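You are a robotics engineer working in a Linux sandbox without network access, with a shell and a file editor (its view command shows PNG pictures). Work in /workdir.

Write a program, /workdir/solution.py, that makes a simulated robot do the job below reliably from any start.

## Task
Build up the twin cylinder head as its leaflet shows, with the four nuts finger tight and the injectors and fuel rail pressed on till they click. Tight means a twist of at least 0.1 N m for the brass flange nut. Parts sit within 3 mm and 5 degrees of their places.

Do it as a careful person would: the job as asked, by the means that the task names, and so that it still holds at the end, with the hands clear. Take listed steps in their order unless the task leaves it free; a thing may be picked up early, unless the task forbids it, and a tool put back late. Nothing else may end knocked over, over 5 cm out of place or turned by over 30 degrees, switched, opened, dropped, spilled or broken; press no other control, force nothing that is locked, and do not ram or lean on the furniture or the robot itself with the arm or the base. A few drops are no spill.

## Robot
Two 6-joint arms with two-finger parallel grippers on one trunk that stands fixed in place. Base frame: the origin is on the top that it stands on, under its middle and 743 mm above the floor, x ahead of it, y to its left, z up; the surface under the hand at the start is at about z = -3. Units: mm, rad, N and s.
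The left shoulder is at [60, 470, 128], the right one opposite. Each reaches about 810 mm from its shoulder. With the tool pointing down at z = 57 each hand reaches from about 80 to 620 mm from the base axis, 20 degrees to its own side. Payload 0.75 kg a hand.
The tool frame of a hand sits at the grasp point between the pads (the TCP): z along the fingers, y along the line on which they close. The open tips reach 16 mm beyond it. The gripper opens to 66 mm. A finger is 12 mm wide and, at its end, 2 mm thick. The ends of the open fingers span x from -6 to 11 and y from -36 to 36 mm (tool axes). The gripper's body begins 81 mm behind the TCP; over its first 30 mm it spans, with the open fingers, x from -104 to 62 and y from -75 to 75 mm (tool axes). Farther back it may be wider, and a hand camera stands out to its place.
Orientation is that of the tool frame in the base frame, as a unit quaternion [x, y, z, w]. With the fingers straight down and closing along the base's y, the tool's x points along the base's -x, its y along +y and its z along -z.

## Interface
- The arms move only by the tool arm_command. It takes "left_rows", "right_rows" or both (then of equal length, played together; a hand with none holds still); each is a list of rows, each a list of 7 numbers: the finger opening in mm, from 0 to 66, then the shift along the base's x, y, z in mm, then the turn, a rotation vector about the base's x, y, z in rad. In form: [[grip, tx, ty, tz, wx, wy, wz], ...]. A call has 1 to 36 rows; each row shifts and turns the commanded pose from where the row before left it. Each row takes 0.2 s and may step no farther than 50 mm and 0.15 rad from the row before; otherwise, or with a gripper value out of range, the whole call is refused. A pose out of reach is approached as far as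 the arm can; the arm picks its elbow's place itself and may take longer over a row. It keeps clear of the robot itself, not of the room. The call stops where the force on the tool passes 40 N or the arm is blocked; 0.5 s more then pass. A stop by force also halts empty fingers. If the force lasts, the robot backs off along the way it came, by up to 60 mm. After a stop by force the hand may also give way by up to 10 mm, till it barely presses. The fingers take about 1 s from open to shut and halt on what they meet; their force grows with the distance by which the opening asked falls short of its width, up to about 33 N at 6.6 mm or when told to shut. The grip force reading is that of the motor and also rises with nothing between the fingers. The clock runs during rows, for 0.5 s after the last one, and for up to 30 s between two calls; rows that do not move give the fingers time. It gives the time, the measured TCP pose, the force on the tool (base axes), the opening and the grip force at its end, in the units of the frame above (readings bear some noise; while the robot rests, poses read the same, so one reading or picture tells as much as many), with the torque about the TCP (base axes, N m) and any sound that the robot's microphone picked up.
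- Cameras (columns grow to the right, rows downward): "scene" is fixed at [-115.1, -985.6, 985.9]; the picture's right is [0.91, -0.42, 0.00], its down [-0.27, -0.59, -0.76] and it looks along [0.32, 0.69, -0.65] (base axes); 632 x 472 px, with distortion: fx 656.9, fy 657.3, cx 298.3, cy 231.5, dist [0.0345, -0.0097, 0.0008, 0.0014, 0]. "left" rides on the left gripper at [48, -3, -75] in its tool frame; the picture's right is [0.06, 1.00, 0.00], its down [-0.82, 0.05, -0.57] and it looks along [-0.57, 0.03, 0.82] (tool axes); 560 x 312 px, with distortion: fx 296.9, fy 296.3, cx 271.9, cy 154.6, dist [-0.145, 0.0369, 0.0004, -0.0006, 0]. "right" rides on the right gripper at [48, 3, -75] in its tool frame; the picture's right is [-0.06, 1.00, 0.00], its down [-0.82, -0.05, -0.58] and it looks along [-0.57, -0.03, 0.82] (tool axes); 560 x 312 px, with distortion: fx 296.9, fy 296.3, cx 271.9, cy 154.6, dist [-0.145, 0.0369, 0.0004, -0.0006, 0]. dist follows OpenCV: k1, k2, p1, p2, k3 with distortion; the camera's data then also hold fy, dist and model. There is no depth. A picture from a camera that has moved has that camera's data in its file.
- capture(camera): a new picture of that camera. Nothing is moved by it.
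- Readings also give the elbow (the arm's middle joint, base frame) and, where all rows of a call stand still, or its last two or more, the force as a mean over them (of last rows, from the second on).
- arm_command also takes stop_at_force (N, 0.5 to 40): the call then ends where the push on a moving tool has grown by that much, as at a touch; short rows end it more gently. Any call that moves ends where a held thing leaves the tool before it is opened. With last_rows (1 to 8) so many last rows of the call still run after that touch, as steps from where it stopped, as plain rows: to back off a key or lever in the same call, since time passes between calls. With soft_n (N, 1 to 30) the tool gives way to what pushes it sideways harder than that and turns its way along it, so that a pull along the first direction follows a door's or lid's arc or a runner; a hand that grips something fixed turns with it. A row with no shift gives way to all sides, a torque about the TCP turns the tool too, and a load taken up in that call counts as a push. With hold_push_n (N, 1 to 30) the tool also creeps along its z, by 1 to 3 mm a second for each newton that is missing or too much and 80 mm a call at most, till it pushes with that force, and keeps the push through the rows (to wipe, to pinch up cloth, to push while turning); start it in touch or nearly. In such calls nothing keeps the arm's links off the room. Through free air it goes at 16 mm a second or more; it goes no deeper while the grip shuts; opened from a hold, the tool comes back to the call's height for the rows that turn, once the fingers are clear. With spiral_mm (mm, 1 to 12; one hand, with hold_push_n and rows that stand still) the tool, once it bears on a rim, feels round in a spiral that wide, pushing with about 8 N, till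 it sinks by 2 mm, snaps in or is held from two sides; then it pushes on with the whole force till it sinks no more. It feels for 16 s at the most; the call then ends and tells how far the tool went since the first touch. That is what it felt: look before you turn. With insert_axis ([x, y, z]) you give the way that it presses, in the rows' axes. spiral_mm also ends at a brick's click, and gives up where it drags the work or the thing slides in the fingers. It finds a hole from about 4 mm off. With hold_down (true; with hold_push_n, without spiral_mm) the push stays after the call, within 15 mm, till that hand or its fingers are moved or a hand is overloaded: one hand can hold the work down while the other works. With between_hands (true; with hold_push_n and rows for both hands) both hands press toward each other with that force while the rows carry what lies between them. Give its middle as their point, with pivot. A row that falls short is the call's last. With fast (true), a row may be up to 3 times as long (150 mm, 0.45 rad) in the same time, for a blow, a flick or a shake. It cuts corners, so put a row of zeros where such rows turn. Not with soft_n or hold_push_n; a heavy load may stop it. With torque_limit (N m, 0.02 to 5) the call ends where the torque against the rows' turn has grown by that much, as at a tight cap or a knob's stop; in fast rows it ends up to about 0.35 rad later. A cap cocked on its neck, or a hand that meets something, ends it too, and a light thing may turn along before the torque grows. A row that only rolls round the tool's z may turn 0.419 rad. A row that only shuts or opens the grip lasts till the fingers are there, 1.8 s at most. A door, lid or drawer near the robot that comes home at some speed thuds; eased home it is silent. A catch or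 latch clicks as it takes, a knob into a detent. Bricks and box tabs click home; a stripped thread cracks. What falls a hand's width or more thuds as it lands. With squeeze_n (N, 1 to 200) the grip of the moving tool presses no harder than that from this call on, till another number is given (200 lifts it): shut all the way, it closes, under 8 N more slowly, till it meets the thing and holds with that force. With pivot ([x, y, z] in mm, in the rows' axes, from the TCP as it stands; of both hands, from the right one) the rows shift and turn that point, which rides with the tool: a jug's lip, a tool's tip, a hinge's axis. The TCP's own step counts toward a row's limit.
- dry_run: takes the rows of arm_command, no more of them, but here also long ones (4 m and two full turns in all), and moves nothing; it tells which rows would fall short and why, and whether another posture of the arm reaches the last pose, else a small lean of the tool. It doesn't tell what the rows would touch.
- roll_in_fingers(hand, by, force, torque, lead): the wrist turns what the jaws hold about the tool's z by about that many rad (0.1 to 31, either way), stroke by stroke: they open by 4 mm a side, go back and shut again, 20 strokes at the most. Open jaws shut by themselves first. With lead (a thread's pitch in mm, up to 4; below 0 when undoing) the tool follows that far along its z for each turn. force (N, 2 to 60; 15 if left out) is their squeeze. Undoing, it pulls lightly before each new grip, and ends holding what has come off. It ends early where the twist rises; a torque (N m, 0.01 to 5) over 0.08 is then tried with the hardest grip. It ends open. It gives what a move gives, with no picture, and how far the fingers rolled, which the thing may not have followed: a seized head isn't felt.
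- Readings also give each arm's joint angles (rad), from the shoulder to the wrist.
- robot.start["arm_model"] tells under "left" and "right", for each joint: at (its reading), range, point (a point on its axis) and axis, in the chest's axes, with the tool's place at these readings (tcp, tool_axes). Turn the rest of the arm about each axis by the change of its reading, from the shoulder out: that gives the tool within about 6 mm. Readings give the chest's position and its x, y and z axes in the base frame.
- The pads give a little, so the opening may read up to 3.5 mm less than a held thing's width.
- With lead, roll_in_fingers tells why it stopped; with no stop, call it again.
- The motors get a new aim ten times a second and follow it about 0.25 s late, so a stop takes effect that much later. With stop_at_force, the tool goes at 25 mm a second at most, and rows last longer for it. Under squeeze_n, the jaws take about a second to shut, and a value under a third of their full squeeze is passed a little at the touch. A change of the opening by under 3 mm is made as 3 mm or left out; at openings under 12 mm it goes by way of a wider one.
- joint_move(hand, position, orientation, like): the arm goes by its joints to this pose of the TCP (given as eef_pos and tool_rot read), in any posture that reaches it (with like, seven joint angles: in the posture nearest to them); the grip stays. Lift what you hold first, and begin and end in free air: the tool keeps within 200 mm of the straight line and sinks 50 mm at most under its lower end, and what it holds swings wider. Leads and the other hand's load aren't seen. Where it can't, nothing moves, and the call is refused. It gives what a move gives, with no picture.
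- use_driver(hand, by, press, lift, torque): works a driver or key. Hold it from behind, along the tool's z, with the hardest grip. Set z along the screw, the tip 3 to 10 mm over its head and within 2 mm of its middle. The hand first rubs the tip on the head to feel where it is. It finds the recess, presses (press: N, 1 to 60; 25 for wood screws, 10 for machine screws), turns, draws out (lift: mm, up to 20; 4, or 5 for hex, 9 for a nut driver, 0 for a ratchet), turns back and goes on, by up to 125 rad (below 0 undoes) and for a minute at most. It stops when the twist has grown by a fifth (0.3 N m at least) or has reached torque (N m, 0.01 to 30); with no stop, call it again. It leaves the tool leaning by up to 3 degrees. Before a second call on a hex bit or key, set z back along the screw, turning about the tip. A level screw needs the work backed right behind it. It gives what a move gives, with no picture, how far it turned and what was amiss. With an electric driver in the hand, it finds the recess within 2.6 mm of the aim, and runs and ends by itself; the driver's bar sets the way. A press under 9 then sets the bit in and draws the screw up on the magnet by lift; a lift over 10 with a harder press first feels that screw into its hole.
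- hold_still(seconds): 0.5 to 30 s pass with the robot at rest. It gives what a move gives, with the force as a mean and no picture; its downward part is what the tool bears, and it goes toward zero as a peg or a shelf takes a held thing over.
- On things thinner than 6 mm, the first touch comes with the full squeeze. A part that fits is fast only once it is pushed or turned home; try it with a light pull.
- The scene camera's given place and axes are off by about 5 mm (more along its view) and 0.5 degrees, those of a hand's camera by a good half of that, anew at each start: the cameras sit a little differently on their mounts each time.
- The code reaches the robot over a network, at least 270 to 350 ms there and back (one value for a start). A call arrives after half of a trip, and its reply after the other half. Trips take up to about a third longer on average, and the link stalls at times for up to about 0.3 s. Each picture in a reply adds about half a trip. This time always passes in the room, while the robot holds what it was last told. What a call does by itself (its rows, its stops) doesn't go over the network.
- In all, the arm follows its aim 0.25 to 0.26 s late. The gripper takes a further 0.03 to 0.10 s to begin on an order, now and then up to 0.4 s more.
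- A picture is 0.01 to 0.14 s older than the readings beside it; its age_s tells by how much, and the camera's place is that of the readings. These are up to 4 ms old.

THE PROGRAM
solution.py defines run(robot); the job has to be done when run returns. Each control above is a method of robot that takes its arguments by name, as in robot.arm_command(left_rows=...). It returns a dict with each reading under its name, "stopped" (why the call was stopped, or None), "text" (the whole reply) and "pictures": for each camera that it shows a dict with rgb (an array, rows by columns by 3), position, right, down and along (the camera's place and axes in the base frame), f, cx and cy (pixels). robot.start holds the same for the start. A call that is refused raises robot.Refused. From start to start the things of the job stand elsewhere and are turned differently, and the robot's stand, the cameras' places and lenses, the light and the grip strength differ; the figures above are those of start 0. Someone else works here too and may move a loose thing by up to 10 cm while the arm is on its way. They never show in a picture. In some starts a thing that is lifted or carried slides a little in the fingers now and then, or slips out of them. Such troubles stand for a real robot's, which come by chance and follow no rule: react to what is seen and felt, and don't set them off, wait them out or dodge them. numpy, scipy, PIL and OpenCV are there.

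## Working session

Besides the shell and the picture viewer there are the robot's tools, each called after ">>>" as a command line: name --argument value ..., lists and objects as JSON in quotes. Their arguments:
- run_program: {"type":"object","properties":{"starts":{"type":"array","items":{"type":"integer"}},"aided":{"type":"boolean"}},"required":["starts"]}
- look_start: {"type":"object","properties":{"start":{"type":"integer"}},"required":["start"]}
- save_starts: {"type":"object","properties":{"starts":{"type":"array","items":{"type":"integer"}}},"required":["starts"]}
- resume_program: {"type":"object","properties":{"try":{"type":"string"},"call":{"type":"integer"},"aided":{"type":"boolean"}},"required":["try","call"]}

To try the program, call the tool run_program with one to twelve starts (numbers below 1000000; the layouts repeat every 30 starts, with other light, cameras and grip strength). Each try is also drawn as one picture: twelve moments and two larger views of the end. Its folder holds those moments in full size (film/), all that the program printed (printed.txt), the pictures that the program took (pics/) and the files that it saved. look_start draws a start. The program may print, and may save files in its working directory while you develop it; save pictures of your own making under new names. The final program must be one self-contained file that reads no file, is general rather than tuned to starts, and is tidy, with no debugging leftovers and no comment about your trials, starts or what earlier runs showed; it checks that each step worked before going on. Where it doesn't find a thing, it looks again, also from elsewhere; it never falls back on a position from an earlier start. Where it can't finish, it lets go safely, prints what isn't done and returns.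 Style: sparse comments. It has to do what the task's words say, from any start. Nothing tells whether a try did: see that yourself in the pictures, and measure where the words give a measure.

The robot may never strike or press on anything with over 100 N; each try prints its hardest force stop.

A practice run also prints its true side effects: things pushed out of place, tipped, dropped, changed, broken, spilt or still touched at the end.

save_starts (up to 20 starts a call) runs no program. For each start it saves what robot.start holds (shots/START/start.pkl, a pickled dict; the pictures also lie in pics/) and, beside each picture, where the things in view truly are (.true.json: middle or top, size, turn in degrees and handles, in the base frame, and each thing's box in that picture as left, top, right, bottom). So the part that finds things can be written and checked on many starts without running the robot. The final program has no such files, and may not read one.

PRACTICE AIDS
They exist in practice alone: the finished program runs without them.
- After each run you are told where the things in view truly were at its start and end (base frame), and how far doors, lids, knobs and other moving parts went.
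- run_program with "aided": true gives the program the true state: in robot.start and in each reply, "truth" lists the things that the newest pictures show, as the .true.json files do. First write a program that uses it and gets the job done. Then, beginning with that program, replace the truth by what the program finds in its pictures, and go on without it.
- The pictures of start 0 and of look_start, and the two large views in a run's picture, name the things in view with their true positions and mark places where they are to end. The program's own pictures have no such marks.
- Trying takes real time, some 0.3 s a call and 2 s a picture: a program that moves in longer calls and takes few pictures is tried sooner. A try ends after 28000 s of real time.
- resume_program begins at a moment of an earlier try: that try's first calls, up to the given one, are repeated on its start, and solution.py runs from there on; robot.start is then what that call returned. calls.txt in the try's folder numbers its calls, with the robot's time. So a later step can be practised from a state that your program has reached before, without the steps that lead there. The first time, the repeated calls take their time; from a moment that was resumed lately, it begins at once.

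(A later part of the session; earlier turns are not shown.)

```bash
cd /workdir && cat src/f_find.py src/d_shape.py
```

```text
# ---------------------------------------------------------------- finding parts

ROOM_LOW, ROOM_HIGH, CELL = np.array([-60.0, -760.0]), np.array([844.0, 760.0]), 2.0
ROOM_XY = np.stack(np.meshgrid(*(np.arange(a, b, CELL) for a, b in zip(ROOM_LOW, ROOM_HIGH)), indexing="ij"), -1)


def mosaic(pictures, tone, z):
    """Plan of a tone at the level z, mostly from the steepest views of each spot."""
    xs, ys = (np.arange(a + 1.5 * CELL, b, 4 * CELL) for a, b in zip(ROOM_LOW, ROOM_HIGH))
    points = grid(xs, ys, [z]).reshape(len(xs), len(ys), 3)
    total, count = 0.0, 1e-3
    for picture in pictures:
        coarse = np.dstack([picture.project(points), unit(picture.eye - points)[..., 2] ** 4])
        u, v, weight = cv2.split(cv2.resize(coarse.astype(np.float32), None, fx=4, fy=4))
        total = total + weight * cv2.remap(picture.tones[tone], u, v, cv2.INTER_LINEAR) / 255
        count = count + weight * cv2.remap(picture.clear, u, v, cv2.INTER_NEAREST)
    return total / count


def grow(image, mm):
    cells = 2 * int(round(mm / CELL)) + 1
    return cv2.dilate(image, cv2.getStructuringElement(cv2.MORPH_ELLIPSE, (cells, cells)))


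def cells(points):
    index = np.rint((np.clip(points[..., :2], ROOM_LOW, ROOM_HIGH - CELL) - ROOM_LOW) / CELL).astype(np.int32)
    return index[..., 0], index[..., 1]


def stamp(heights, shape, pose):
    """Raise a height map to the top of a shape."""
    rows, columns = cells(apply(pose, shape.corners))
    box = np.s_[rows.min():rows.max() + 1, columns.min():columns.max() + 1]
    top = shape.heights(pose, ROOM_XY[box].reshape(-1, 2))
    heights[box] = np.maximum(heights[box], top.reshape(heights[box].shape))


def footprint(points, half):
    patch = np.zeros((2 * half + 1,) * 2, np.float32)
    patch[tuple((points[:, :2] / CELL + half).round().astype(int).T)] = 1
    return cv2.morphologyEx(patch, cv2.MORPH_CLOSE, np.ones((5, 5)))


def likeness(shape, pictures, pose):
    return np.mean([agreement(shape, picture, pose) for picture in pictures])


def locate(kind, pictures, poses, reach, spread=None, keep=2):
    """Likeness and pose of the best fit near any of these poses."""
    fits = []
    for pose in search(kind.shape, pictures, poses, reach, [EX, EY], keep):
        for _ in range(2):
            pose = refine(kind.shape, pictures, pose, kind.freedom(pose, spread))
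        fits.append((likeness(kind.shape, pictures, pose), pose))
    return max(fits, key=lambda fit: fit[0])


def locate_seated(kind, pictures, seat):
    """The same for a part on its seat, unless it is plainly better seen over it, square or cocked."""
    middle, tilt = shift(*kind.shape.middle), 4 / kind.shape.radius
    cocked = [np.eye(4)] + [middle @ spin(way) @ inv(middle) for way in ring(tilt, 6 if tilt > 0.15 else 4)]
    spread = (0.6, 0.6, 2, max(kind.lying[3], 0.03), 0.03, 0.05)
    yaws = np.arange(36 if isinstance(kind, Injector) else 1) * np.pi / 18
    low = locate(kind, pictures, [shift(z=z) @ seat @ turn(2, yaw) for z in (0, 2) for yaw in yaws], 1.5, spread)
    raised = [shift(z=z) @ seat @ T for z in np.arange(4, kind.entry + 3, 2) for T in cocked]
    high = locate(kind, pictures, raised, 2.5, spread, 4)
    score, pose = high if high[0] > 1.15 * low[0] else low
    return score, kind.polish(pictures, pose)


def locate_gripped(shape, picture, pose):
    """The pose of a part on which the fingers have just closed."""
    axes = picture.tool[:3, :3]
    along = unit(np.cross(axes[:, 1], EZ))
    freedom = np.c_[leeway((.25, .5, .25, .03, .005, .02), axes), np.r_[1.5 * along, 0, 0, 0]]
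    fits = [refine(shape, [picture], shift(*distance * along) @ pose, freedom) for distance in (0, -1.5, 1.5)]
    return fits[np.argmax([crispness(shape, picture, fit) for fit in fits] * np.array([1.1, 1, 1]))]


def locate_held(shape, picture, pose, sag):
    """The same pose again, unless the part has plainly slid (down, or along sag in tool axes) or even pivoted."""
    axes, tip = picture.tool[:3, :3], picture.tool @ shift(TIP_X, 0, TIP_Z - 4)
    tight = leeway((.25, .25, .25, .005, .005, .005), axes)
    ways = np.array([sag, -axes[2]]) * [1, 0, 1] @ axes.T
    sliding = np.c_[tight * [3, 1, 3, 1, 1, 1], 2 * np.c_[ways, 0 * ways].T]
    pivoting = np.c_[sliding, 0.03 * np.r_[np.cross(axes[:, 1], apply(pose, shape.middle) - tip[:3, 3]), axes[:, 1]]]
    angles = both(*np.arange(0, 0.25 + shape.radius / 800, 2.3 / max(shape.radius, 30)))
    pivoted = [tip @ turn(1, angle) @ inv(tip) @ pose for angle in angles]
    fits = [(crispness(shape, picture, refine(shape, [picture], pose, tight, (2, 2))), pose)]
    for poses, freedom, doubt in ([pose], sliding, 0.12), (pivoted, pivoting, 0.17):
        for start in search(shape, [picture], poses, 10, ways, 3) + [pose]:
            fit = refine(shape, [picture], start, freedom)
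            angle = norm(between(pose, fit)[3:])
            fits.append((crispness(shape, picture, fit) - doubt - 20 * angle / max(shape.radius, 50), fit))
    return max(fits, key=lambda fit: fit[0])[1]


class Survey:
    """Pictures of the bench, and what can be found in them."""

    def __init__(self, head, pictures):
        self.head, self.pictures, self.casting = head, pictures, head_shape(head.size)
        self.bare = (mosaic(pictures, MAT, head.bench) > 0.3).astype(np.uint8)
        self.cradle = self.find_cradle()
        on_mat = cv2.blur(self.bare.astype(np.float32), (45, 45)) > 0.08
        on_mat[cells(apply(self.cradle, grid(np.arange(-140, 140), np.arange(-100, 100), [0])))] = True
        on_mat[norm(ROOM_XY) < 50] = False  # the trunk's foot
        self.floor = np.where(on_mat, head.bench, -np.inf)  # the level on which a part would lie
        stamp(self.floor, self.casting, head.pose)

    def find_cradle(self):
        """The camshaft's cradle, which is bolted down square to the head, off its gear end."""
        outline = np.vstack([grid(np.linspace(-117, 117, 24), both(31), [0]), grid(both(117), both(0, 10, 20), [0])])
        outward = 5 * np.trunc(outline / [117, 31, 1])
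        spots = grid(np.arange(-100, 100, CELL), np.arange(170, 330, CELL), [-DECK_HEIGHT * self.head.size])
        outer, inner = (self.bare[cells(apply(self.head.pose, spots[:, None] + outline * self.head.size + step))].mean(1)
                        for step in (2 * outward, -outward))
        return self.head.pose @ shift(*spots[outer - inner > (outer - inner).max() - 0.08].mean(0))

    def guesses(self, kind, rest, level, count):
        """Places and turns at which a patch of the part's tone has its outline."""
        faces = kind.shape.faces
        upward = faces[:, 3:6] @ rest[2, :3] > (0.6 if kind.tone == STEEL else 0.1)
        top = apply(rest, faces[upward & (faces[:, 6] == kind.tone), :3])
        plan = mosaic(self.pictures, kind.tone, level + top[:, 2].mean())
        half, steps = int((kind.shape.radius + 14) / CELL), int(kind.shape.radius / 2) + 1
        best, yaws = np.zeros_like(plan), np.zeros_like(plan)
        for yaw in np.arange(steps) * 2 * np.pi / steps:
            body = footprint(apply(turn(2, yaw) @ rest, faces[:, :3]), half)
            window = grow(body, kind.surround) / grow(body, kind.surround).sum()
            patch = cv2.blur(footprint(apply(turn(2, yaw), top), half), (3, 3))
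            patch -= (patch * window).sum()
            spread = cv2.filter2D(plan ** 2, -1, window) - cv2.filter2D(plan, -1, window) ** 2
            response = cv2.filter2D(plan, -1, patch * window) / np.sqrt((spread + 0.01) * (patch ** 2 * window).sum())
            response *= 1 - cv2.filter2D(self.bare, cv2.CV_32F, body / body.sum())
            yaws[response > best] = yaw
            best = np.maximum(best, response)
        on_level = grow(np.uint8(abs(self.floor - level) < 1), 4) > 0
        peaks = np.argwhere((best >= grow(best, 8 + kind.shape.radius / 10)) & (best > 0.15) & on_level)
        peaks = peaks[np.argsort(-best[tuple(peaks.T)])[:count]]
        return [shift(*(ROOM_LOW + CELL * peak), level) @ turn(2, yaws[tuple(peak)]) for peak in peaks]

    def witnesses(self, shape, pose, count=3):
        """The pictures with the fullest, nearest and steepest view of a shape."""
        points = apply(pose, shape.faces[::len(shape.faces) // 30 + 1, :3])
        middle, back, merits = points.mean(0), inv(self.head.pose), []
        for picture in self.pictures:
            seen = picture.sees(points)
            if seen.any():
                seen &= self.casting.unhidden(apply(back, points + 2 * EZ), apply(back, picture.eye))
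            merits.append(seen.mean() ** 4 * (picture.eye[2] - middle[2]) ** 2 / norm(picture.eye - middle) ** 3)
        return [self.pictures[i] for i in np.argsort(merits)[::-1][:count] if merits[i] > 0.3 * max(merits)]

    def fit(self, kind, poses, reach):
        """The best fit near any of these poses, with its likeness in the two pictures that show it best."""
        fits = [locate(kind, [view], poses, reach) for view in self.witnesses(kind.shape, poses[0])] or [(0, poses[0])]
        fits.sort(key=lambda fit: -fit[0])
        return np.mean([score for score, _ in fits[:2]]), fits[0][1]

    def find(self, kind, rests, earlier=None):
        """Likeness and pose of all that looks like this sort of part: on the mat, or new on the head since earlier."""
        found, shape = [], kind.shape
        yaws = (np.array([[0], [np.pi]]) + np.array([0, -1, 1]) * 5 / shape.radius).ravel()
        ledges = [self.head.at(z=z)[2, 3] for z in (PLATE_Z, PORT_Z, 0) if earlier]
        for rest, level in itertools.product(rests, [self.head.bench] + ledges):
            for guess in self.guesses(kind, rest, level, 5 if level in ledges else 8):
                poses, reach = [guess @ turn(2, yaw) @ rest for yaw in yaws], max(10, shape.radius / 2.3)
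                score, pose = self.fit(kind, poses, reach)
                if level not in ledges or earlier.fit(kind, poses, reach)[0] < 0.8 * score - 0.05:
                    found.append((score, pose))
        distinct = []
        for score, pose in sorted(found, key=lambda fit: -fit[0]):
            if all(norm(apply(pose, shape.middle) - apply(other, shape.middle)) > 14 for _, other in distinct):
                distinct.append((score, pose))
        return [(score, kind.orient(self.witnesses(shape, pose), pose)) for score, pose in distinct if score > 0.1]


# ---------------------------------------------------------------- shapes, and fitting them to pictures

def lathe(*profile, sides=24):
    """Corners of a body of revolution about z, from (radius, height) pairs."""
    return np.vstack([ring(radius, sides, z) for radius, z in profile])


class Shape:
    """Convex solids and rims of holes, sampled along their edges and over their faces."""

    def __init__(self, size, solids, rims=(), spacing=2.0):
        hulls = [ConvexHull(points * size) for points, _ in solids]
        self.planes = [np.unique(h.equations.round(4), axis=0) for h in hulls]
        self.solids = [h.points[h.vertices] for h in hulls]
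        self.corners = np.vstack(self.solids)
        self.middle = (self.corners.min(0) + self.corners.max(0)) / 2
        self.radius = norm(self.corners - self.middle).max()
        edges, tones, faces, random = [], [], [], np.random.default_rng(0)
        for number, (hull, (_, tone)) in enumerate(zip(hulls, solids)):
            normals, own = hull.equations[:, :3], []
            for i, k in itertools.product(range(len(normals)), range(3)):
                other = hull.neighbors[i, k]
                if i < other and normals[i] @ normals[other] < 0.9999:
                    a, b = hull.points[np.delete(hull.simplices[i], k)]
                    count = int(norm(b - a) / spacing) + 1
                    own += [(a + (b - a) * (n + .5) / count, (b - a) / count, normals[i], normals[other])
                            for n in range(count)]
            own = np.array(own)
            edges.append(own[self.outside(own[:, 0], number)])
            tones += [tone] * len(edges[-1])
            a, b, c = hull.points[hull.simplices].transpose(1, 0, 2)
            area = np.cumsum(norm(np.cross(b - a, c - a)) / 2)
            which = np.searchsorted(area, np.arange(0, area[-1], 2 * spacing ** 2))
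            points = np.einsum("nk,knd->nd", random.dirichlet([1, 1, 1], len(which)), np.array([a, b, c])[:, which])
            faces.append(np.c_[points, normals[which], np.full(len(which), tone)][self.outside(points, number)])
        faces = np.vstack(faces)
        for T, radius in rims:
            points = apply(T, ring(radius, 20)) * size
            normal = np.tile(T[:3, 2], (20, 1))
            edges.append(np.stack([points, (np.roll(points, -1, 0) - np.roll(points, 1, 0)) / 2, normal, normal], 1))
            tones += [DARK] * 20
            if radius < 10:
                faces = faces[norm(faces[:, :3] - T[:3, 3] * size) > radius * size]
        self.edges, self.tones, self.faces = np.vstack(edges), np.array(tones), faces
        bend = (self.edges[:, 2] * self.edges[:, 3]).sum(1)
        self.sharp = (bend < 0.75) | (bend > 0.9999)

    def outside(self, points, number):
        return np.all([(points @ p[:, :3].T + p[:, 3]).max(1) > (0.02 if n != number else -1)
                       for n, p in enumerate(self.planes)], axis=0)

    def heights(self, pose, xy):
        """Height of the shape's top over each spot."""
        top = np.full(len(xy), -np.inf)
        for planes in self.planes:
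            planes = planes @ inv(pose)
            z, upper = -(xy @ planes[:, :2].T + planes[:, 3]) / (planes[:, 2] + 1e-9), planes[:, 2] > -1e-9
            high = z[:, upper].min(1)
            top = np.where(high > z[:, ~upper].max(1), np.maximum(top, high), top)
        return top

    def unhidden(self, points, eye):
        free = np.ones(len(points), bool)
        for planes in self.planes:
            near = points @ planes[:, :3].T + planes[:, 3] + 0.1
            rate = (eye - points) @ planes[:, :3].T
            crossing = -near / (rate + 1e-9)
            free &= np.where(rate < 0, crossing, 0).max(1) > np.where(rate < 0, 1, crossing).min(1)
        return free

    def seen_edges(self, picture, pose):
        """Points, steps and weights of the edge pieces that a picture would show."""
        eye = apply(inv(pose), picture.eye)
        views = unit(eye - self.edges[:, :1])
        facing = (self.edges[:, 2:] * views).sum(2)
        front = facing > 0
        lit = (front & ((2 * facing[..., None] * self.edges[:, 2:] - views) @ pose[2, :3] > 0.2)).any(1)
        shown = np.flatnonzero((front[:, 0] != front[:, 1]) | (front[:, 0] & self.sharp))
        shown = shown[self.unhidden(self.edges[shown, 0], eye)]
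        return self.edges[shown, 0], self.edges[shown, 1], np.where(lit | (self.tones != STEEL), 1, 0.3)[shown]

    def seen_faces(self, picture, pose):
        """Points, tones and weights of the surface; metal shows its tone only where it mirrors the lights."""
        eye = apply(inv(pose), picture.eye)
        points, normals, tones = self.faces[:, :3], self.faces[:, 3:6], self.faces[:, 6].astype(int)
        views = unit(eye - points)
        facing = (views * normals).sum(1)
        lit = (2 * facing[:, None] * normals - views) @ pose[2, :3] > 0.3
        weights = facing * np.where(lit, 1, np.array([0.02, 0.3, 0.3, 1, 1])[tones]) * np.where(tones == DARK, 0.4, 1)
        shown = np.flatnonzero(facing > 0.3)
        shown = shown[self.unhidden(points[shown], eye)]
        return points[shown], tones[shown], weights[shown]


def trace(picture, pose, points, steps):
    """Pixels, normals and lengths of edge pieces."""
    uv = picture.project(apply(pose, points))
    along = picture.project(apply(pose, points + 0.1 * steps)) - uv
    longest = 1.2 * picture.focal[0] * norm(steps) / norm(apply(pose, points) - picture.eye)
    return uv, unit(along)[:, ::-1] * [1, -1], np.minimum(10 * norm(along), longest)


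def agreement(shape, picture, pose, shifts=np.zeros((1, 3)), slack=1, most=400):
    """How well a picture shows the shape at each shifted pose (0 to 1)."""
    points, steps, worth = shape.seen_edges(picture, pose)
    _, normals, lengths = trace(picture, pose, points, steps)
    ways = np.round(np.arctan2(normals[:, 1], normals[:, 0]) * WAYS / np.pi).astype(int) % WAYS
    faces, tones, weights = shape.seen_faces(picture, pose)
    maps, shares = evidence(picture, slack), []
    height, width = picture.clear.shape
    for spots, layers, weight in (faces, WAYS + tones, weights), (points, ways, worth * lengths):
        some = np.searchsorted(np.cumsum(weight), (np.arange(most) + 0.5) * weight.sum() / most)
        some, weight = np.unique(some[some < len(spots)], return_counts=True)
        spots = apply(pose, spots[some])
        uv = picture.project(spots)
        slope = np.stack([picture.project(spots + e) - uv for e in np.eye(3)], -1).astype(np.float32)
        u, v = ((uv[:, i, None] + 0.5 + slope[:, i] @ shifts.T).astype(np.int32) for i in (0, 1))
        cells = np.clip(v, 0, height - 1) * width + np.clip(u, 0, width - 1)
        in_view = weight @ picture.clear.ravel()[cells] / most
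        shares.append(weight @ maps.ravel()[cells + layers[some, None] * height * width] / 255 / most
                      / np.maximum(in_view, 0.3))
    return shares[1] * (0.25 + 0.75 * shares[0])


def edge_offsets(picture, uv, normals, reach):
    """Distance and contrast of the likeliest edge along each normal."""
    offsets = np.arange(-reach - 1, reach + 1.01, 0.5)
    at = uv[:, None] + normals[:, None] * offsets[:, None]
    side = (normals[:, ::-1] * [1, -1])[:, None]
    values = sum(sample(picture.smooth, at + s * side) for s in (-1, 0, 1)) / 3
    slope = norm(values[:, 2:] - values[:, :-2]) / (values.mean((1, 2))[:, None] + 40)
    offsets = offsets[1:-1]
    peak = np.pad((slope[:, 1:-1] >= slope[:, :-2]) & (slope[:, 1:-1] > slope[:, 2:]), ((0, 0), (1, 1)))
    peak &= sample(picture.clear, at[:, 1:-1]) > 0.99
    merit = peak * slope / (slope + 0.15) * np.exp(-(offsets / reach) ** 2)
    rows, best = np.arange(len(uv)), np.clip(merit.argmax(1), 1, len(offsets) - 2)
    a, b, c = (slope[rows, best + i] for i in (-1, 0, 1))
    return offsets[best] + 0.25 * np.clip((c - a) / (2 * b - a - c + 1e-9), -1, 1), b * peak[rows, best]


def crispness(shape, picture, pose, focus=None):
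    """The share of the shape's edges in view that lie right on an edge of the picture."""
    points, steps, worth = shape.seen_edges(picture, pose)
    uv, normals, lengths = trace(picture, pose, points, steps)
    miss, contrast = edge_offsets(picture, uv, normals, 3)
    weights = (focus(points) if focus else worth) * lengths * sample(picture.clear, uv)
    return weights @ (np.minimum(contrast / 0.12, 1) * np.exp(-miss ** 2 / 2)) / (weights.sum() + 1e-6)


def leeway(spread, axes=np.eye(3)):
    """Columns of the moves by which a pose may be off: along three axes and about them."""
    return np.kron(np.eye(2), axes) * spread


def edge_equations(shape, picture, pose, reach):
    """For each edge piece: how it moves with the pose, how far it misses its edge in the picture, and its weight."""
    points, steps, worth = shape.seen_edges(picture, pose)
    uv, normals, lengths = trace(picture, pose, points, steps)
    misses, contrast = edge_offsets(picture, uv, normals, reach)
    points = apply(pose, points)
    slope = np.stack([((picture.project(points + 0.01 * e) - uv) * normals).sum(1) for e in np.eye(3)], 1) * 100
    weights = worth * lengths * np.minimum(contrast / 0.15, 1) ** 2
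    return np.c_[slope, np.cross(points - apply(pose, shape.middle), slope), misses, weights / (10 + weights.sum() / 20)]


def refine(shape, pictures, pose, freedom, reaches=(5, 4, 3, 2, 2)):
    """Move a pose, within its freedom, till the shape's edges lie on those of the pictures."""
    total = np.zeros(freedom.shape[1])
    for reach in reaches:
        equations = np.vstack([edge_equations(shape, picture, pose, reach) for picture in pictures])
        rows, misses, weights = equations[:, :6] @ freedom, equations[:, 6], equations[:, 7]
        step = 0 * total
        for width in (0.8 * reach, 0.5 * reach, 0.35 * reach):
            weighted = rows.T * weights / (1 + ((misses - rows @ step) / width) ** 2) ** 2
            step = np.linalg.solve(weighted @ rows + np.eye(len(total)), weighted @ misses - total)
        total += step
        step, middle = freedom @ step, apply(pose, shape.middle)
        pose = shift(*(middle + step[:3])) @ spin(step[3:]) @ shift(*-middle) @ pose
    return pose


def search(shape, pictures, poses, reach, ways, keep=2):
    """The likeliest of these poses, each shifted along one or two ways by up to reach."""
    scale = pictures[0].focal[0] / norm(apply(poses[0], shape.middle) - pictures[0].eye)
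    slack = int(np.clip(max(shape.radius / 25, reach / 12) * scale + 0.5, 1, 3))
    pace = 1.2 * slack / scale
    shifts = grid(*[pace * np.arange(-int(reach / pace), int(reach / pace) + 1)] * len(ways)) @ ways
    shifts = shifts[norm(shifts) <= reach]
    scores = np.sum([[agreement(shape, picture, pose, shifts, slack, 120) for pose in poses] for picture in pictures], 0)
    scores *= 1 - 0.05 * (norm(shifts) / reach) ** 2
    return [shift(*shifts[scores[i].argmax()]) @ poses[i] for i in np.argsort(-scores.max(1))[:keep]]
```

```bash
cd /workdir && cat src/g_room.py src/c_arm.py
```

```text
# ---------------------------------------------------------------- keeping clear, and planning moves

HOVER, NEAR, PLAY = 55.0, 22.0, 6.0
BLOCKED, RESTAGING = 60.0, 7.0
BODY = np.vstack([grid(both(8, 25), np.linspace(-75, 75, 10), [-81, -110]), grid([44, 62], both(10), [-72, -95]),
                  grid(np.linspace(-92, -41, 4), both(9, 26), [-88]), grid([-118], both(9, 26), [-112, -131, -150]),
                  grid(np.linspace(-104, -41, 5), both(26), [-108, -129, -150]),
                  grid(np.linspace(-40, 30, 5), both(38), [-135, -160]), grid([30], both(0, 19), [-135, -160]),
                  ring(42, 12, -185), ring(42, 12, -225)])
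Move = collections.namedtuple("Move", "cost arm grip approach source target seats")
Approach = collections.namedtuple("Approach", "play aside skew cost")
# Where room is short, the fingers open less, or one passes close by the part, or they turn it as they close.
APPROACHES = [Approach(PLAY, 0, 0, 0), Approach(3, 0, 0, 8), Approach(4, 3.4, 0, 10), Approach(4, -3.4, 0, 10),
              Approach(19, 0, 0.55, 10), Approach(19, 0, -0.55, 10)]


def finger_points(gap):
    corners = finger_sections(gap)[:4]
    corners = np.concatenate([np.linspace(*corners[:2], 5), np.linspace(*corners[1:3], 3)[1:], corners[3:]])
    points = np.concatenate([corners, (corners[:, :2] + corners[:, 2:]) / 2], 1).reshape(-1, 3)
    return np.vstack([points, points * [1, -1, 1]])


def scatter(poses, points):
    return points @ poses[:, :3, :3].transpose(0, 2, 1) + poses[:, None, :3, 3]


class Part:
    def __init__(self, kind, pose):
        self.kind, self.pose = kind, pose
        self.seat, self.done = None, False  # the seat that it is in, and whether it is fast there
        self.clicks = 0  # how many had been heard before it was set in

    @property
    def middle(self):
        return apply(self.pose, self.kind.shape.middle)

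    def turned(self, yaw):
        return shift(*self.middle) @ turn(2, yaw) @ shift(*-self.middle) @ self.pose


class Room:
    """Height maps: of what is surely there, and of what may be there as no picture shows the mat behind it."""

    def __init__(self, survey, parts, shoulders):
        self.bench, self.bare, self.shoulders = survey.head.bench, survey.bare, np.array(shoulders)
        self.carved = self.carve(survey.pictures)
        self.fixed = np.full(self.bare.shape, self.bench, np.float32)
        stamp(self.fixed, survey.casting, survey.head.pose)
        stamp(self.fixed, cradle_shape(survey.head.size), survey.cradle)
        stand = Stand(survey.head.size)
        for score, pose in survey.find(stand, stand.rests):
            if score > stand.enough:
                stamp(self.fixed, stand.shape, pose)
        for radius, height in (47, 60), (22, 600):
            self.fixed[norm(ROOM_XY) < radius] = height
        for shoulder in shoulders:
            self.fixed[(np.abs(ROOM_XY - shoulder[:2] + [20, 0]) < [130, 110]).all(2)] = self.bench + 2
            for radius, height in (95, 25), (72, 85), (55, 400):
                self.fixed[norm(ROOM_XY - shoulder[:2]) < radius] = height
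        self.bulky = self.bench
        self.update(parts)
        self.carved[(grow(self.sure, 10) > self.bench + 1) & (self.carved < 70)] = self.bench
        self.carved[grow(self.fixed, 14) > self.bench + 1] = self.bench
        self.bulky = grow(-grow(-self.carved, 30), 24) - 45
        self.update(parts)

    def carve(self, pictures):
        spots = ROOM_XY[::2, ::2].reshape(-1, 2)
        heights = np.where(self.bare[::2, ::2].ravel(), 0, 300).astype(np.float32)
        for level, picture in itertools.product((12, 25, 40, 60, 85, 115, 150, 200, 250), pictures):
            unsure = np.flatnonzero(heights > level)
            above = picture.eye[2] - self.bench
            if above > level + 20:
                behind = picture.eye[:2] + (spots[unsure] - picture.eye[:2]) * above / (above - level)
                mat = sample(picture.tones[MAT], picture.project(np.c_[behind, np.full(len(behind), self.bench)]))
                heights[unsure[(mat > 250) & (self.bare[cells(behind)] > 0)]] = level
        heights = heights.reshape(self.bare[::2, ::2].shape).repeat(2, 0).repeat(2, 1)
        # Tall things are stands that lean back from their front foot.
        x = ROOM_XY[..., 0]
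        behind_foot = x - np.maximum.accumulate(np.where(self.bare, x, -np.inf), 0)
        return (self.bench + np.minimum(heights, np.maximum(45, 3 * behind_foot))).astype(np.float32)

    def update(self, parts):
        self.sure = self.fixed.copy()
        for part in parts:
            stamp(self.sure, part.kind.shape, part.pose)
        maybe = np.maximum(self.sure, self.carved)
        firm = np.maximum(self.sure, self.bulky)
        self.maybe, self.near = maybe, grow(maybe, 14)
        self.finger_limits = [(firm + 0.5, BLOCKED), (grow(firm, 2), 5), (grow(firm, 4), 2), (grow(maybe, 2), 1),
                              (grow(maybe, 8), 0.5)]
        self.body_limits = [(grow(firm, 6) + 3, BLOCKED), (maybe, 10), (self.near + 8, 3), (grow(maybe, 30) + 16, 0.7)]

    def taken(self, points):
        """The share of these points that lie where something else is known to be."""
        return np.mean(self.maybe[cells(points)] > points[:, 2].min() + 3)

    @staticmethod
    def crowding(poses, points, limits):
        """A cost for each pose that grows as these points come near anything."""
        points = scatter(poses.astype(np.float32), points.astype(np.float32))
        at, z = np.ravel_multi_index(cells(points), limits[0][0].shape), points[..., 2].copy()
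        return sum(cost * (z < heights.take(at)).sum(1) ** 0.25 for heights, cost in limits)

    def air_costs(self, poses, load):
        """The same for poses in the air, with the fingers and what they hold kept as clear as the hand's body."""
        return self.crowding(poses, BODY, self.body_limits) + self.crowding(poses, load, self.body_limits)

    def way_cost(self, poses, load):
        return np.mean([self.air_costs(part, load).sum() for part in np.linspace(poses[:-1], poses[1:], 4)[1:]])

    def stages(self, kind, near):
        """Poses at which a part can be put down for a while: close to it, between the arms and before each."""
        spots = grid(np.arange(100, 500, 25), np.arange(-400, 401, 25))
        spots = spots[norm(spots[:, None] - self.shoulders[:, :2]).min(1) > 210]
        taken = (grow(1 - self.bare, 14) > 0) | (self.near > self.bench + 1)
        outline = kind.shape.faces[::len(kind.shape.faces) // 60 + 1, :3]
        stages = []
        for rest in kind.rests[kind.raised_rests:]:
            span = 2 * np.pi / (kind.symmetry if abs(rest[2, 2]) > 0.9 else 1)
            for yaw in np.arange(0, span - 0.01, np.pi / 6):
                poses = np.tile(shift(z=self.bench) @ turn(2, yaw) @ rest, (len(spots), 1, 1))
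                poses[:, :2, 3] += spots
                poses = poses[~taken[cells(scatter(poses, outline))].any(1)]
                for anchor in [near[:2], *grid([110, 160], both(0, 50, 100)), *grid([230, 330, 430], both(220, 330))]:
                    stages += list(poses[np.argsort(norm(poses[:, :2, 3] - anchor))[:1]])
        return stages

    def grasp_costs(self, arms, kind, poses, rise, play=PLAY, aside=0.0):
        """The costs of setting a part down at each pose and of taking it up there, by arm, grip, pose and twin."""
        costs = np.full((2, len(arms), len(kind.grips), len(poses) * len(kind.twins)), np.inf)
        turned = (np.array(poses)[:, None] @ kind.twins).reshape(-1, 4, 4)
        for g, grip in enumerate(kind.grips):
            tools = turned @ grip.pose
            some = np.flatnonzero(tools[:, 2, 3] - 85 * tools[:, 2, 2] > self.bench + 30)
            some = some[tools[some, 2, 2] < 0.2]
            if not len(some):
                continue
            tools = tools[some]
            withdrawn = tools.copy()
            withdrawn[:, :2, 3] -= NEAR * tools[:, :2, 2]
            passed = np.concatenate([tools, shift(z=rise) @ tools, withdrawn])
            strains = np.array([arm.kin.strain(passed).reshape(3, -1).max(0) for arm in arms])
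            reached = strains.min(0) < np.inf
            if not reached.any():
                continue
            some, tools = some[reached], tools[reached]
            backed, fingers = tools @ shift(z=-HOVER), finger_points(min(grip.width + 2 * play, OPEN)) + aside * EY
            cost = (grip.cost + 2.5 * np.arccos(np.clip(-tools[:, 2, 2], -1, 1))
                    + self.crowding(tools, fingers, self.finger_limits)
                    + np.maximum(*(self.crowding(T, BODY, self.body_limits) for T in (tools, backed))))
            for a, (arm, strain) in enumerate(zip(arms, strains[:, reached])):
                costs[:, a, g, some] = cost + strain + np.outer((20, 40), arm.kin.overload(tools, kind.weight))
        return costs.reshape(2, len(arms), len(kind.grips), len(poses), -1)

    def pick_costs(self, arms, part, approach, failures):
        """The costs of taking a part up from where it lies, by arm, grip and twin."""
        kind, pose = part.kind, part.turned(approach.skew)
        costs = self.grasp_costs(arms, kind, [pose], 30, approach.play, approach.aside)[1, :, :, 0] + approach.cost
        tools = np.array([pose @ kind.twins @ grip.pose for grip in kind.grips])
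        for a, g, t in np.argwhere((costs < np.inf) & (norm(self.shoulders - part.middle) < 280)[:, None, None]):
            kin = arms[a].kin
            costs[a, g, t] += max(kin.hemmed(kin.solve(tools[g, t] @ shift(z=-back), 1)) for back in (0, NEAR, HOVER))
        for move in failures:
            unlike = (((tools - move.source @ move.grip.pose) / [0.6, 0.6, 0.6, 40]) ** 2).sum((2, 3))
            costs[arms.index(move.arm)] += 4 * np.exp(-unlike)
            costs[:, [grip.width == move.grip.width for grip in kind.grips]] += 2.5
        return costs

    def plan(self, arms, part, goals, perches, failures):
        """The first move of the best way to bring a part to one of the goals, regripping it where needed."""
        kind = part.kind
        approaches = np.array([self.pick_costs(arms, part, way, failures) for way in APPROACHES[:kind.approaches]])
        picks = approaches.min(0)
        places = self.grasp_costs(arms, kind, goals, kind.entry - kind.release + 6, kind.play)[0]
        places[:, [not grip.seats for grip in kind.grips]] = np.inf
        targets, ahead = list(goals), np.zeros(len(goals))
        # A tappet that has cocked in its bore is first stood on the bench, which squares it.
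        cocked = isinstance(kind, Tappet) and part.pose[2, 3] > self.bench + 40
        if cocked or (picks.min(2) + places.min((2, 3))).min() > picks.min() + places.min() + RESTAGING:
            stages = self.stages(kind, part.middle) + perches
            drops, takes = self.grasp_costs(arms, kind, stages, 30)
            places = np.concatenate([places, drops], 2)
            detour = RESTAGING + np.array([norm(stage[:3, 3] - part.middle) for stage in stages]) / 500
            targets, ahead = targets + stages, np.r_[ahead, np.full(len(stages), np.inf)]
            for _ in range(4):
                ahead[len(goals):] = (takes.min(3) + (places.min(3) + ahead).min(2, keepdims=True)).min((0, 1)) + detour
        ahead[:len(goals)] += BLOCKED * cocked
        total = picks.min(2)[..., None] + places.min(3) + ahead
        a, g, t = np.unravel_index(total.argmin(), total.shape)
        twin = picks[a, g].argmin()
        approach = APPROACHES[approaches[:, a, g, twin].argmin()]
        return Move(total.min(), arms[a], kind.grips[g], approach, part.turned(approach.skew) @ kind.twins[twin],
                    targets[t] @ kind.twins[places[a, g, t].argmin()], t < len(goals))

# ---------------------------------------------------------------- moving an arm

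JOINT_STIFFNESS = np.array([240, 265, 227, 50, 42, 15]) * 1e3  # N mm per rad
JOINT_SAG = np.array([0, 25, 4, 10, 4, 0]) * 1e-3
PAYLOAD_SAG = np.array([0, 3.4, 1.7, 0, 1.5, 0]) * 1e-3  # per N
ENCODER_STEP = 1.53e-3


class Setback(Exception):
    """A step didn't work."""


class Slip(Setback):
    """What was held has left the fingers."""


class Arm:
    def __init__(self, robot, hand):
        self.robot, self.hand = robot, hand
        start = robot.start
        tool = shift(*start[hand + "_eef_pos"])
        tool[:3, :3] = Rotation.from_quat(start[hand + "_tool_rot"]).as_matrix()
        self.kin = Kinematics(hand, start["chest position"], inv(tool) @ camera_pose(start["pictures"][hand]))
        self.clicks = 0
        self.note(start)
        self.aim = self.q.copy()  # where the joints would rest without friction
        self.grip, self.payload = OPEN, 0.0

    def note(self, reply):
        self.q = np.delete(reply[self.hand + "_joint angles"], 2)
        self.gap = reply[self.hand + "_finger_gap"]
        self.clicks += str(reply.get("heard")).count("snap")
        return reply

    @property
    def pose(self):
        return self.kin.true_pose(self.q)

    def friction(self, q):
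        """How far each joint trails its aim."""
        return np.array([1.4, 7.5 + (10.5 + 1.25 * self.payload) * self.kin.loads(q)[1], 7, 1.3, 3, 1.3]) * 1e-3

    def sag(self, q):
        return (JOINT_SAG + self.payload * PAYLOAD_SAG) * self.kin.loads(q)

    def bear(self, payload):
        self.aim += (payload - self.payload) * PAYLOAD_SAG * self.kin.loads(self.aim)
        self.payload = payload

    def command(self, aim):
        return self.kin.read_pose(aim - self.sag(aim))

    def send(self, aims, grip=None, **options):
        """Play these aims of the motors, one a row."""
        self.grip = self.grip if grip is None else float(np.clip(grip, 0, OPEN))
        rows, last = [], self.command(self.aim)
        for aim in aims:
            pose = self.command(aim)
            step = between(last, pose)
            pieces = int(max(norm(step[:3]) / 49, norm(step[3:]) / 0.148)) + 1
            rows += [[self.grip, *(step / pieces).tolist()]] * pieces
            last = pose
        return self.play(rows, aims[-1], **options)

    def play(self, rows, aim, **options):
        """Run rows that end at this aim; tells why they were stopped, if so."""
        for i in range(0, len(rows), 36):
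            reply = self.note(self.robot.arm_command(**{self.hand + "_rows": rows[i:i + 36]}, **options))
            stopped = reply["stopped"] or next((key for key in reply if "out of reach" in key), None)
            if stopped:
                self.aim = self.q + 0.35 * self.sag(self.q)
                if "left the tool" in stopped:
                    raise Slip("it slipped out of the fingers")
                return stopped
        self.aim = aim.copy()

    def follow(self, path, grip=None, free=True, **options):
        """Go through these joint readings, leading each joint by its friction."""
        aims, at, way = [], self.q.copy(), np.zeros(6)
        turned = self.q.copy()
        for q in path:
            moves = np.abs(q - at) > 0.6 * ENCODER_STEP
            turned = np.where(moves & (np.sign(q - at) != way), at, turned)
            way = np.where(moves, np.sign(q - at), way)
            if not aims and len(path) > 1:
                aims.append(np.where(way, at + way * self.friction(at), self.aim))
            at = np.where(moves | (np.sign(q - at) == way), q, at)
            aims.append(np.where(way, at + way * self.friction(q), self.aim))
        stopped = self.send(aims, grip, **options)
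        if free and stopped:
            raise Setback("the arm was blocked")
        if free:
            slid = way * (self.q - turned) > 1.5 * ENCODER_STEP
            slid |= way * (self.aim - self.q) > self.friction(self.q)
            surprise = slid * (self.q + way * self.friction(self.q) - self.aim)
            self.aim += surprise * (0.55 if norm(self.kin.jacobian(self.q)[:3] @ surprise) < 2.5 else 0.9)

    def solve(self, goal):
        """Joint readings for a true pose; where the shoulder is too weak to rise, the tool tilts a little instead."""
        q = self.kin.solve(goal)
        if q[1] < self.q[1] and self.kin.overload(goal, self.payload) > 0.35:
            slope = self.kin.jacobian(q) * np.repeat([1, 20], 3)[:, None]
            others = np.linalg.lstsq(np.delete(slope, 1, 1), -slope[:, 1], rcond=None)[0]
            q += np.insert(others, 1, 1) * min(self.q[1] - q[1], 0.06)
        return q

    def glide(self, goal, stride=15.0, grip=None, free=True):
        """Go to a true pose along a straight line."""
        start = self.pose
        step = between(start, goal)
        count = int(max(norm(step[:3]), 200 * norm(step[3:])) / stride) + 1
        path = [self.solve(moved(start, step * (i + 1) / count)) for i in range(count)]
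        if np.abs(np.diff([self.q] + path, axis=0)).max() > 1:
            raise Setback("the wrist is at its limit")
        self.follow(path + path[-1:], grip, free)

    def swing(self, stops, pace=1.0):
        """Joint readings along even turns of all joints from stop to stop."""
        path = []
        for start, goal in zip([self.q] + stops, stops):
            poses = [self.kin.read_pose(q) for q in np.linspace(start, goal, 5)]
            steps = np.array([between(a, b) for a, b in zip(poses, poses[1:])])
            rows = 4 * max(norm(steps[:, :3]).max() / 44, norm(steps[:, 3:]).max() / 0.14) / pace
            if rows > 0.05:
                count = int(rows) + 1
                path += [start + share / count * (goal - start) for share in np.r_[np.arange(count) + 0.5, count]]
        return path + stops[-1:]

    def settle(self, goal, within=0.6, level=1.0):
        """Creep up to a true pose in free air."""
        q = self.solve(goal)
        for attempt in range(5):
            miss = between(self.pose, goal) / (1 + 0.12 * attempt)
            if norm(miss[:2]) < within and abs(miss[2]) < level and norm(miss[3:]) < 0.015:
                break
            self.follow([q])

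    def aim_for(self, force):
        strain = self.kin.jacobian(self.q)[:3].T @ force / JOINT_STIFFNESS
        return self.q + strain + np.clip(strain / 0.002, -1, 1) * self.friction(self.q)

    def press(self, force):
        """Bear on what the tool touches with this force; tells why it was stopped, if so."""
        goal = self.aim_for(force)
        return self.send(list(np.linspace(self.aim, goal, 4)[1:]) + [goal] * 2)

    def stir(self, down, aside):
        """Bear down lightly while pushing to all sides in turn."""
        pushes = np.vstack([ring(share * aside, 10, -down) for share in (0.4, 0.7, 1)] + [-down * EZ] * 2)
        self.send([self.aim_for(force) for force in pushes])

    def relax(self):
        self.send([self.q])

    def twist(self, angle, feed=0.0, stride=0.41, **options):
        """Roll about the tool's axis while sinking by feed; tells why it was stopped, if so."""
        count = int(abs(angle) / stride) + 1
        sink = np.linalg.solve(self.kin.jacobian(self.q), [0, 0, -feed, 0, 0, 0])
        row = [self.grip, 0.0, 0.0, -feed / count, *(self.command(self.aim)[:3, 2] * angle / count).tolist()]
        return self.play([row] * count, self.aim + sink + np.eye(6)[5] * self.kin.side * angle, **options)

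    def set_grip(self, grip):
        self.send([self.aim], grip)

    def look(self):
        return Picture(self.robot.capture(camera=self.hand)["pictures"][self.hand], self.kin, self.gap)

    def posture(self, point, roll=0.0, lean=0.0, sway=0.0):
        """Tool pointing down at a point, leaned away from the shoulder and sideways, and rolled."""
        way = point[:2] - self.kin.shoulder[:2]
        return (shift(*point) @ turn(2, np.arctan2(way[1], way[0])) @ turn(1, -lean) @ turn(0, sway) @ DOWN
                @ turn(2, self.kin.side * roll))

    def around(self, heading, reach, z):
        """A point by its place round the shoulder; headings count toward the other arm."""
        return np.r_[self.kin.shoulder[:2] + reach * np.array([np.cos(heading), self.kin.side * np.sin(heading)]), z]

    def view(self, posture, distance, slant=0.36):
        """Draw a posture back till its point lies in the clear part of the hand's picture."""
        return posture @ shift(*-(self.kin.mount[:3, 3] + distance * np.array([-np.sin(slant), 0, np.cos(slant)])))
```

```bash
cd /workdir && cat dev/full.py dev/sm.py dev/only.py; cat dev/tiyaw.py | head -60
```

```text
SC=[0]
def f1(v): return '['+' '.join(f'{x:.1f}' for x in v)+']'
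def pose6(T): d=between(np.eye(4),T); return f1(d[:3])+f1(np.degrees(d[3:]))
def tru(part,frame=None):
    tr=[t for t in RB[0].truth or [] if t['name'].endswith(part.kind.name)]
    if not tr: return ''
    t=min(tr,key=lambda t:norm(t['centre']-part.middle)); return f"truth-mine {f1(t['centre']-part.middle)} tilt {t['tilt']} yaw {t['yaw']}"
def hook(cls,name,after=None,before=None):
    f=getattr(cls,name)
    def g(s,*a,**k):
        if before: before(s,*a,**k)
        try: r=f(s,*a,**k)
        except Setback as e:
            if not hasattr(e,'told'): e.told=1; D('SETBACK in',name,':',e)
            raise
        if after: after(s,r,*a,**k)
        return r
    setattr(cls,name,g)
_locate=locate
def locate(*a,**k):
    r=_locate(*a,**k); SC[0]=r[0]; return r
_look=Arm.look
def look(s):
    p=_look(s); s.last=p; TAG('',camera=p.camera,tool=p.tool,gap=p.gap,mat=s.kin.mat,size=JOB[0].head.size if JOB[0].head.state is not None else 1); return p
Arm.look=look
def shown(j,part,tag): TAG(tag,kind=type(part.kind).__name__,pose=part.pose); return f'{likeness(part.kind.shape,[j.arm.last],part.pose):.2f}'
def hp(j,T): return f1(apply(inv(j.head.pose),T[:3,3])/j.head.size)
def save(): pickle.dump(LOG,open('log.pkl','wb'))
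hook(Job,'__init__',lambda j,r,robot:(JOB.__setitem__(0,j),RB.__setitem__(0,robot)))
hook(Job,'explore',lambda j,r:(D('HEAD',f1(j.head.state*[1,1,1,57.3,100]),'pics',len(j.head.pictures),'missing',[j.missing(k) for k in j.kinds]),TAG('explored',state=j.head.state,err=[a.kin.error for a in j.arms]),keep_world(j)))
hook(Job,'install',lambda j,r,k,s:D('DONE',k.name),lambda j,k,s:D('== install',k.name,hp(j,s)))
_install=Job.install
Job.install=lambda j,k,s: any(p.done and np.array_equal(p.seat,s) for p in j.parts) or _install(j,k,s)
hook(Job,'choose',lambda j,r,k,s:D('plan',r[1].arm.hand,f'cost {r[1].cost:.0f} grip {[g is r[1].grip for g in k.grips].index(True)}','from',f1(r[0].middle),tuple(r[1].approach[:3]),'SEAT' if r[1].seats else 'stage '+f1(r[1].target[:3,3])))
hook(Job,'seek',lambda j,r,k,n:D('seek',k.name,f1(n),'missing',j.missing(k),f1(j.parts[-1].middle),f'up {j.parts[-1].pose[2,2]:.1f}'))
hook(Job,'adopt',None,lambda j,k,found,e:j.room and D(' found',' '.join(f'{s:.2f}@{apply(T,k.shape.middle)[0]:.0f},{apply(T,k.shape.middle)[1]:.0f}/{T[2,2]:.0f}' for s,T in found[:6])))
hook(Job,'spot',lambda j,r,p,reach:D(' spot',shown(j,p,'spot'),f1(p.middle-j._m),f'z {apply(p.pose,p.kind.shape.corners)[:,2].min()-j.head.bench:.1f}',tru(p)),lambda j,p,reach:setattr(j,'_m',p.middle))
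hook(Job,'pick',None,lambda j,p,m:setattr(j,'_move',m))
def felt(tag): return lambda j,r,p,*a:D(' '+tag,shown(j,p,tag),f'gap {j.arm.gap-j._move.grip.width:.1f}',pose6(j.held@j._move.grip.pose),'at',hp(j,p.pose),tru(p))
hook(Job,'feel',felt('feel')); hook(Job,'grasp',felt('grasp'))
hook(Job,'sink',lambda j,r,p,t,rise:D(' sink',r,hp(j,j.arm.pose@j.held),RB[0].reply.get(j.arm.hand+'_force','')))
_seated=locate_seated
def locate_seated(kind,picture,seat):
    s,T=_seated(kind,picture,seat); j=JOB[0]; m=shift(*kind.shape.middle); r=between(seat@m,T@m); p=Part(kind,T)
    D(' misfit',shown(j,p,'misfit'),f1(r[:3]@j.head.pose[:3,:3]),f1(np.degrees(r[3:]@j.head.pose[:3,:3])),tru(p)); return s,T
hook(Arm,'stir',lambda a,r,*F:D('  stir',a._at,hp(JOB[0],a.pose@JOB[0].held)),lambda a,*F:setattr(a,'_at',hp(JOB[0],a.pose@JOB[0].held)))
hook(Arm,'press',lambda a,r,F:D('  press',f1(F),hp(JOB[0],a.pose),'gap',a.gap))
hook(Arm,'twist',lambda a,r,ang,*x,**k:ang>0 and D('  twist',f'q6 {a.q[5]:.2f}',hp(JOB[0],a.pose),'gap',a.gap,'STOP' if r else '',[t['centre'][2] for t in RB[0].truth or [] if 'nut' in t['name'] and norm(t['centre']-a.pose[:3,3])<25]))
hook(Job,'sight_nut',lambda j,r,p:D(' sight',shown(j,p,'sight'),f1(p.pose[:3,3]-p.seat[:3,3]),f'yaw {np.degrees(np.arctan2(p.pose[1,0],p.pose[0,0]))%60:.0f}',tru(p)))
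for n in ('lower','bring','start_nut','run_down','inspect','click_home','recover','travel','let_go','carry'): hook(Job,n)
_run=run
_build=Job.build
def build(j):
    try: _build(j)
    except Setback: raise
    except Exception:
        import traceback; D('Error',traceback.format_exc()); raise
Job.build=build
def resumed(robot):
    j=restore(robot)
    if j is None: return _run(robot)
    if 'experiment' in globals(): return experiment(j)
    j.explore=lambda: None; globals()['Job']=lambda robot: j; _run(robot)
def run(robot): guarded(resumed,robot)
# short summary of runs: sm.py RUNGLOB
import sys,glob,re
for f in sorted(sum([glob.glob('/workdir/runs/'+a+'*/dev.txt') for a in sys.argv[1:]],[])):
    o=f.split('/')[-2]
    for l in open(f):
        m=re.match(r'\[(\d+) t=(\d+) r=(\d+)\] *(.*)',l)
        if not m: 
            if 'Error' in l: o+=' '+l.strip()
            continue
        n,t=m[1],m[4]
        if t.startswith('== install'): o+=f'\n {n} {t.split()[2][:3]}:'
        elif t.startswith('plan'): w=t.split(); s=f' {w[1][0].upper()}{w[3]}g{w[5]}{"" if "SEAT" in t else "s"}'; o+=s if not o.endswith(s) else ''
        elif t.startswith('SETBACK'): o+=f' [{n} {t[11:50]}]'
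        elif t.startswith('sink False'): o+=f' {n}F'
        elif t.startswith('stir'): o+=' ~'
        elif t.startswith('seek'): o+=f' seek{t.split("missing ")[1][0]}'
        elif t.startswith('misfit'):
            v=re.findall(r'\[(.*?)\]',t); a=[float(x) for x in (v[0]+' '+v[1]).split()]; tl=re.search(r'tilt (\d+)',t)
            o+=f' m{t.split()[1][1:]}/z{a[2]:.0f}/r{max(map(abs,a[3:])):.0f}({tl and tl[1]})'
        elif t.startswith('!'):
            o+=' T' if 'torque' in t else ' snap' if 'snap' in t else f' {n}!'+re.sub(r"stopped in row|hand|'stopped'|the |[{}':!]",'',t)[:50]
        elif t.startswith('HEAD'): o+=' '+t[5:]
        elif t.startswith('end'): o+=f' end {n} t{m[2]} r{m[3]}'
    L=o.split('\n'); print(L[0]); print(' |'.join(L[1:]))
ONLY=('injector','fuel rail')
_inst2=Job.install
Job.install=lambda j,k,s: k.name in ONLY and _inst2(j,k,s)
import sys,os; sys.path.insert(0,'/workdir/dev')
from rp import *
def cases(pat):
    out=[]; os.makedirs('/workdir/cache/injs',exist_ok=True)
    for run in sorted(glob.glob('/workdir/runs/'+pat+'*/log.pkl')):
        r=run.split('/')[-2]; f=f'/workdir/cache/injs/{r}.pkl'
        if not os.path.exists(f):
            L=load(r); S=[]; hy=[e[3]['state'][3] for e in L if e and e[3].get('tag')=='explored']
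            for i,e in enumerate(L):
                if hy and e and e[3].get('kind')=='Injector' and e[3]['pose'][2,2]>.95:
                    tr=e[2].get('truth') or []; ys=[(t['yaw']+45)%90-45 for t in tr if 'cam' in t['name'] and t['centre'][2]>70]
                    S.append((r,i,[e]+([next(x for x in L[i-1::-1] if x[0]=='capture')] if e[3]['tag']=='misfit' else []),hy[0],ys))
            pickle.dump(S,open(f,'wb'))
        S=pickle.load(open(f,'rb')); ys=sum([s[4] for s in S],[])
        out+=[(*s[:3],np.mean(ys)-np.degrees(s[3])) for s in S if ys]
    return out
yaws=np.linspace(-.25,.25,26)
if __name__=='__main__':
  R=[]
  for r,i,es,dy in cases('03[369]'):
    ps=[pic({i:e},i) for e in es]; p=ps[0]; k=p.kind
    t=min([t for t in p.truth if 'inj' in t['name']],key=lambda t:norm(t['centre']-p.pose[:3,3]))
    e0=(np.degrees(np.arctan2(p.pose[1,0],p.pose[0,0]))+dy-t['yaw']+90+180)%360-180
    if abs(e0)>15: continue
    c=sum(np.array([crispness(k.shape,q,p.pose@turn(2,y),lambda P:P[:,0]>11.5*k.size) for y in yaws]) for q in ps)
    R.append((r,i,p.info['tag'],e0,c))
  pickle.dump(R,open('/tmp/iy.pkl','wb'))
  for tag in 'spot','grasp','feel','misfit':
    S=[x for x in R if x[2]==tag]; e0=np.array([x[3] for x in S])
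    print(tag,len(S),f'now {e0.mean():.1f} {e0.std():.1f} {abs(e0).max():.1f}',end=' | ')
    for a,b in (20,0),(40,30),(20,100):
        e=e0+np.degrees([np.average(yaws,weights=np.exp(a*x[4]-b*yaws**2)) for x in S]); print(a,b,f'{e.mean():.1f} {e.std():.1f} {abs(e).max():.1f}',end=' | ')
    print()
```

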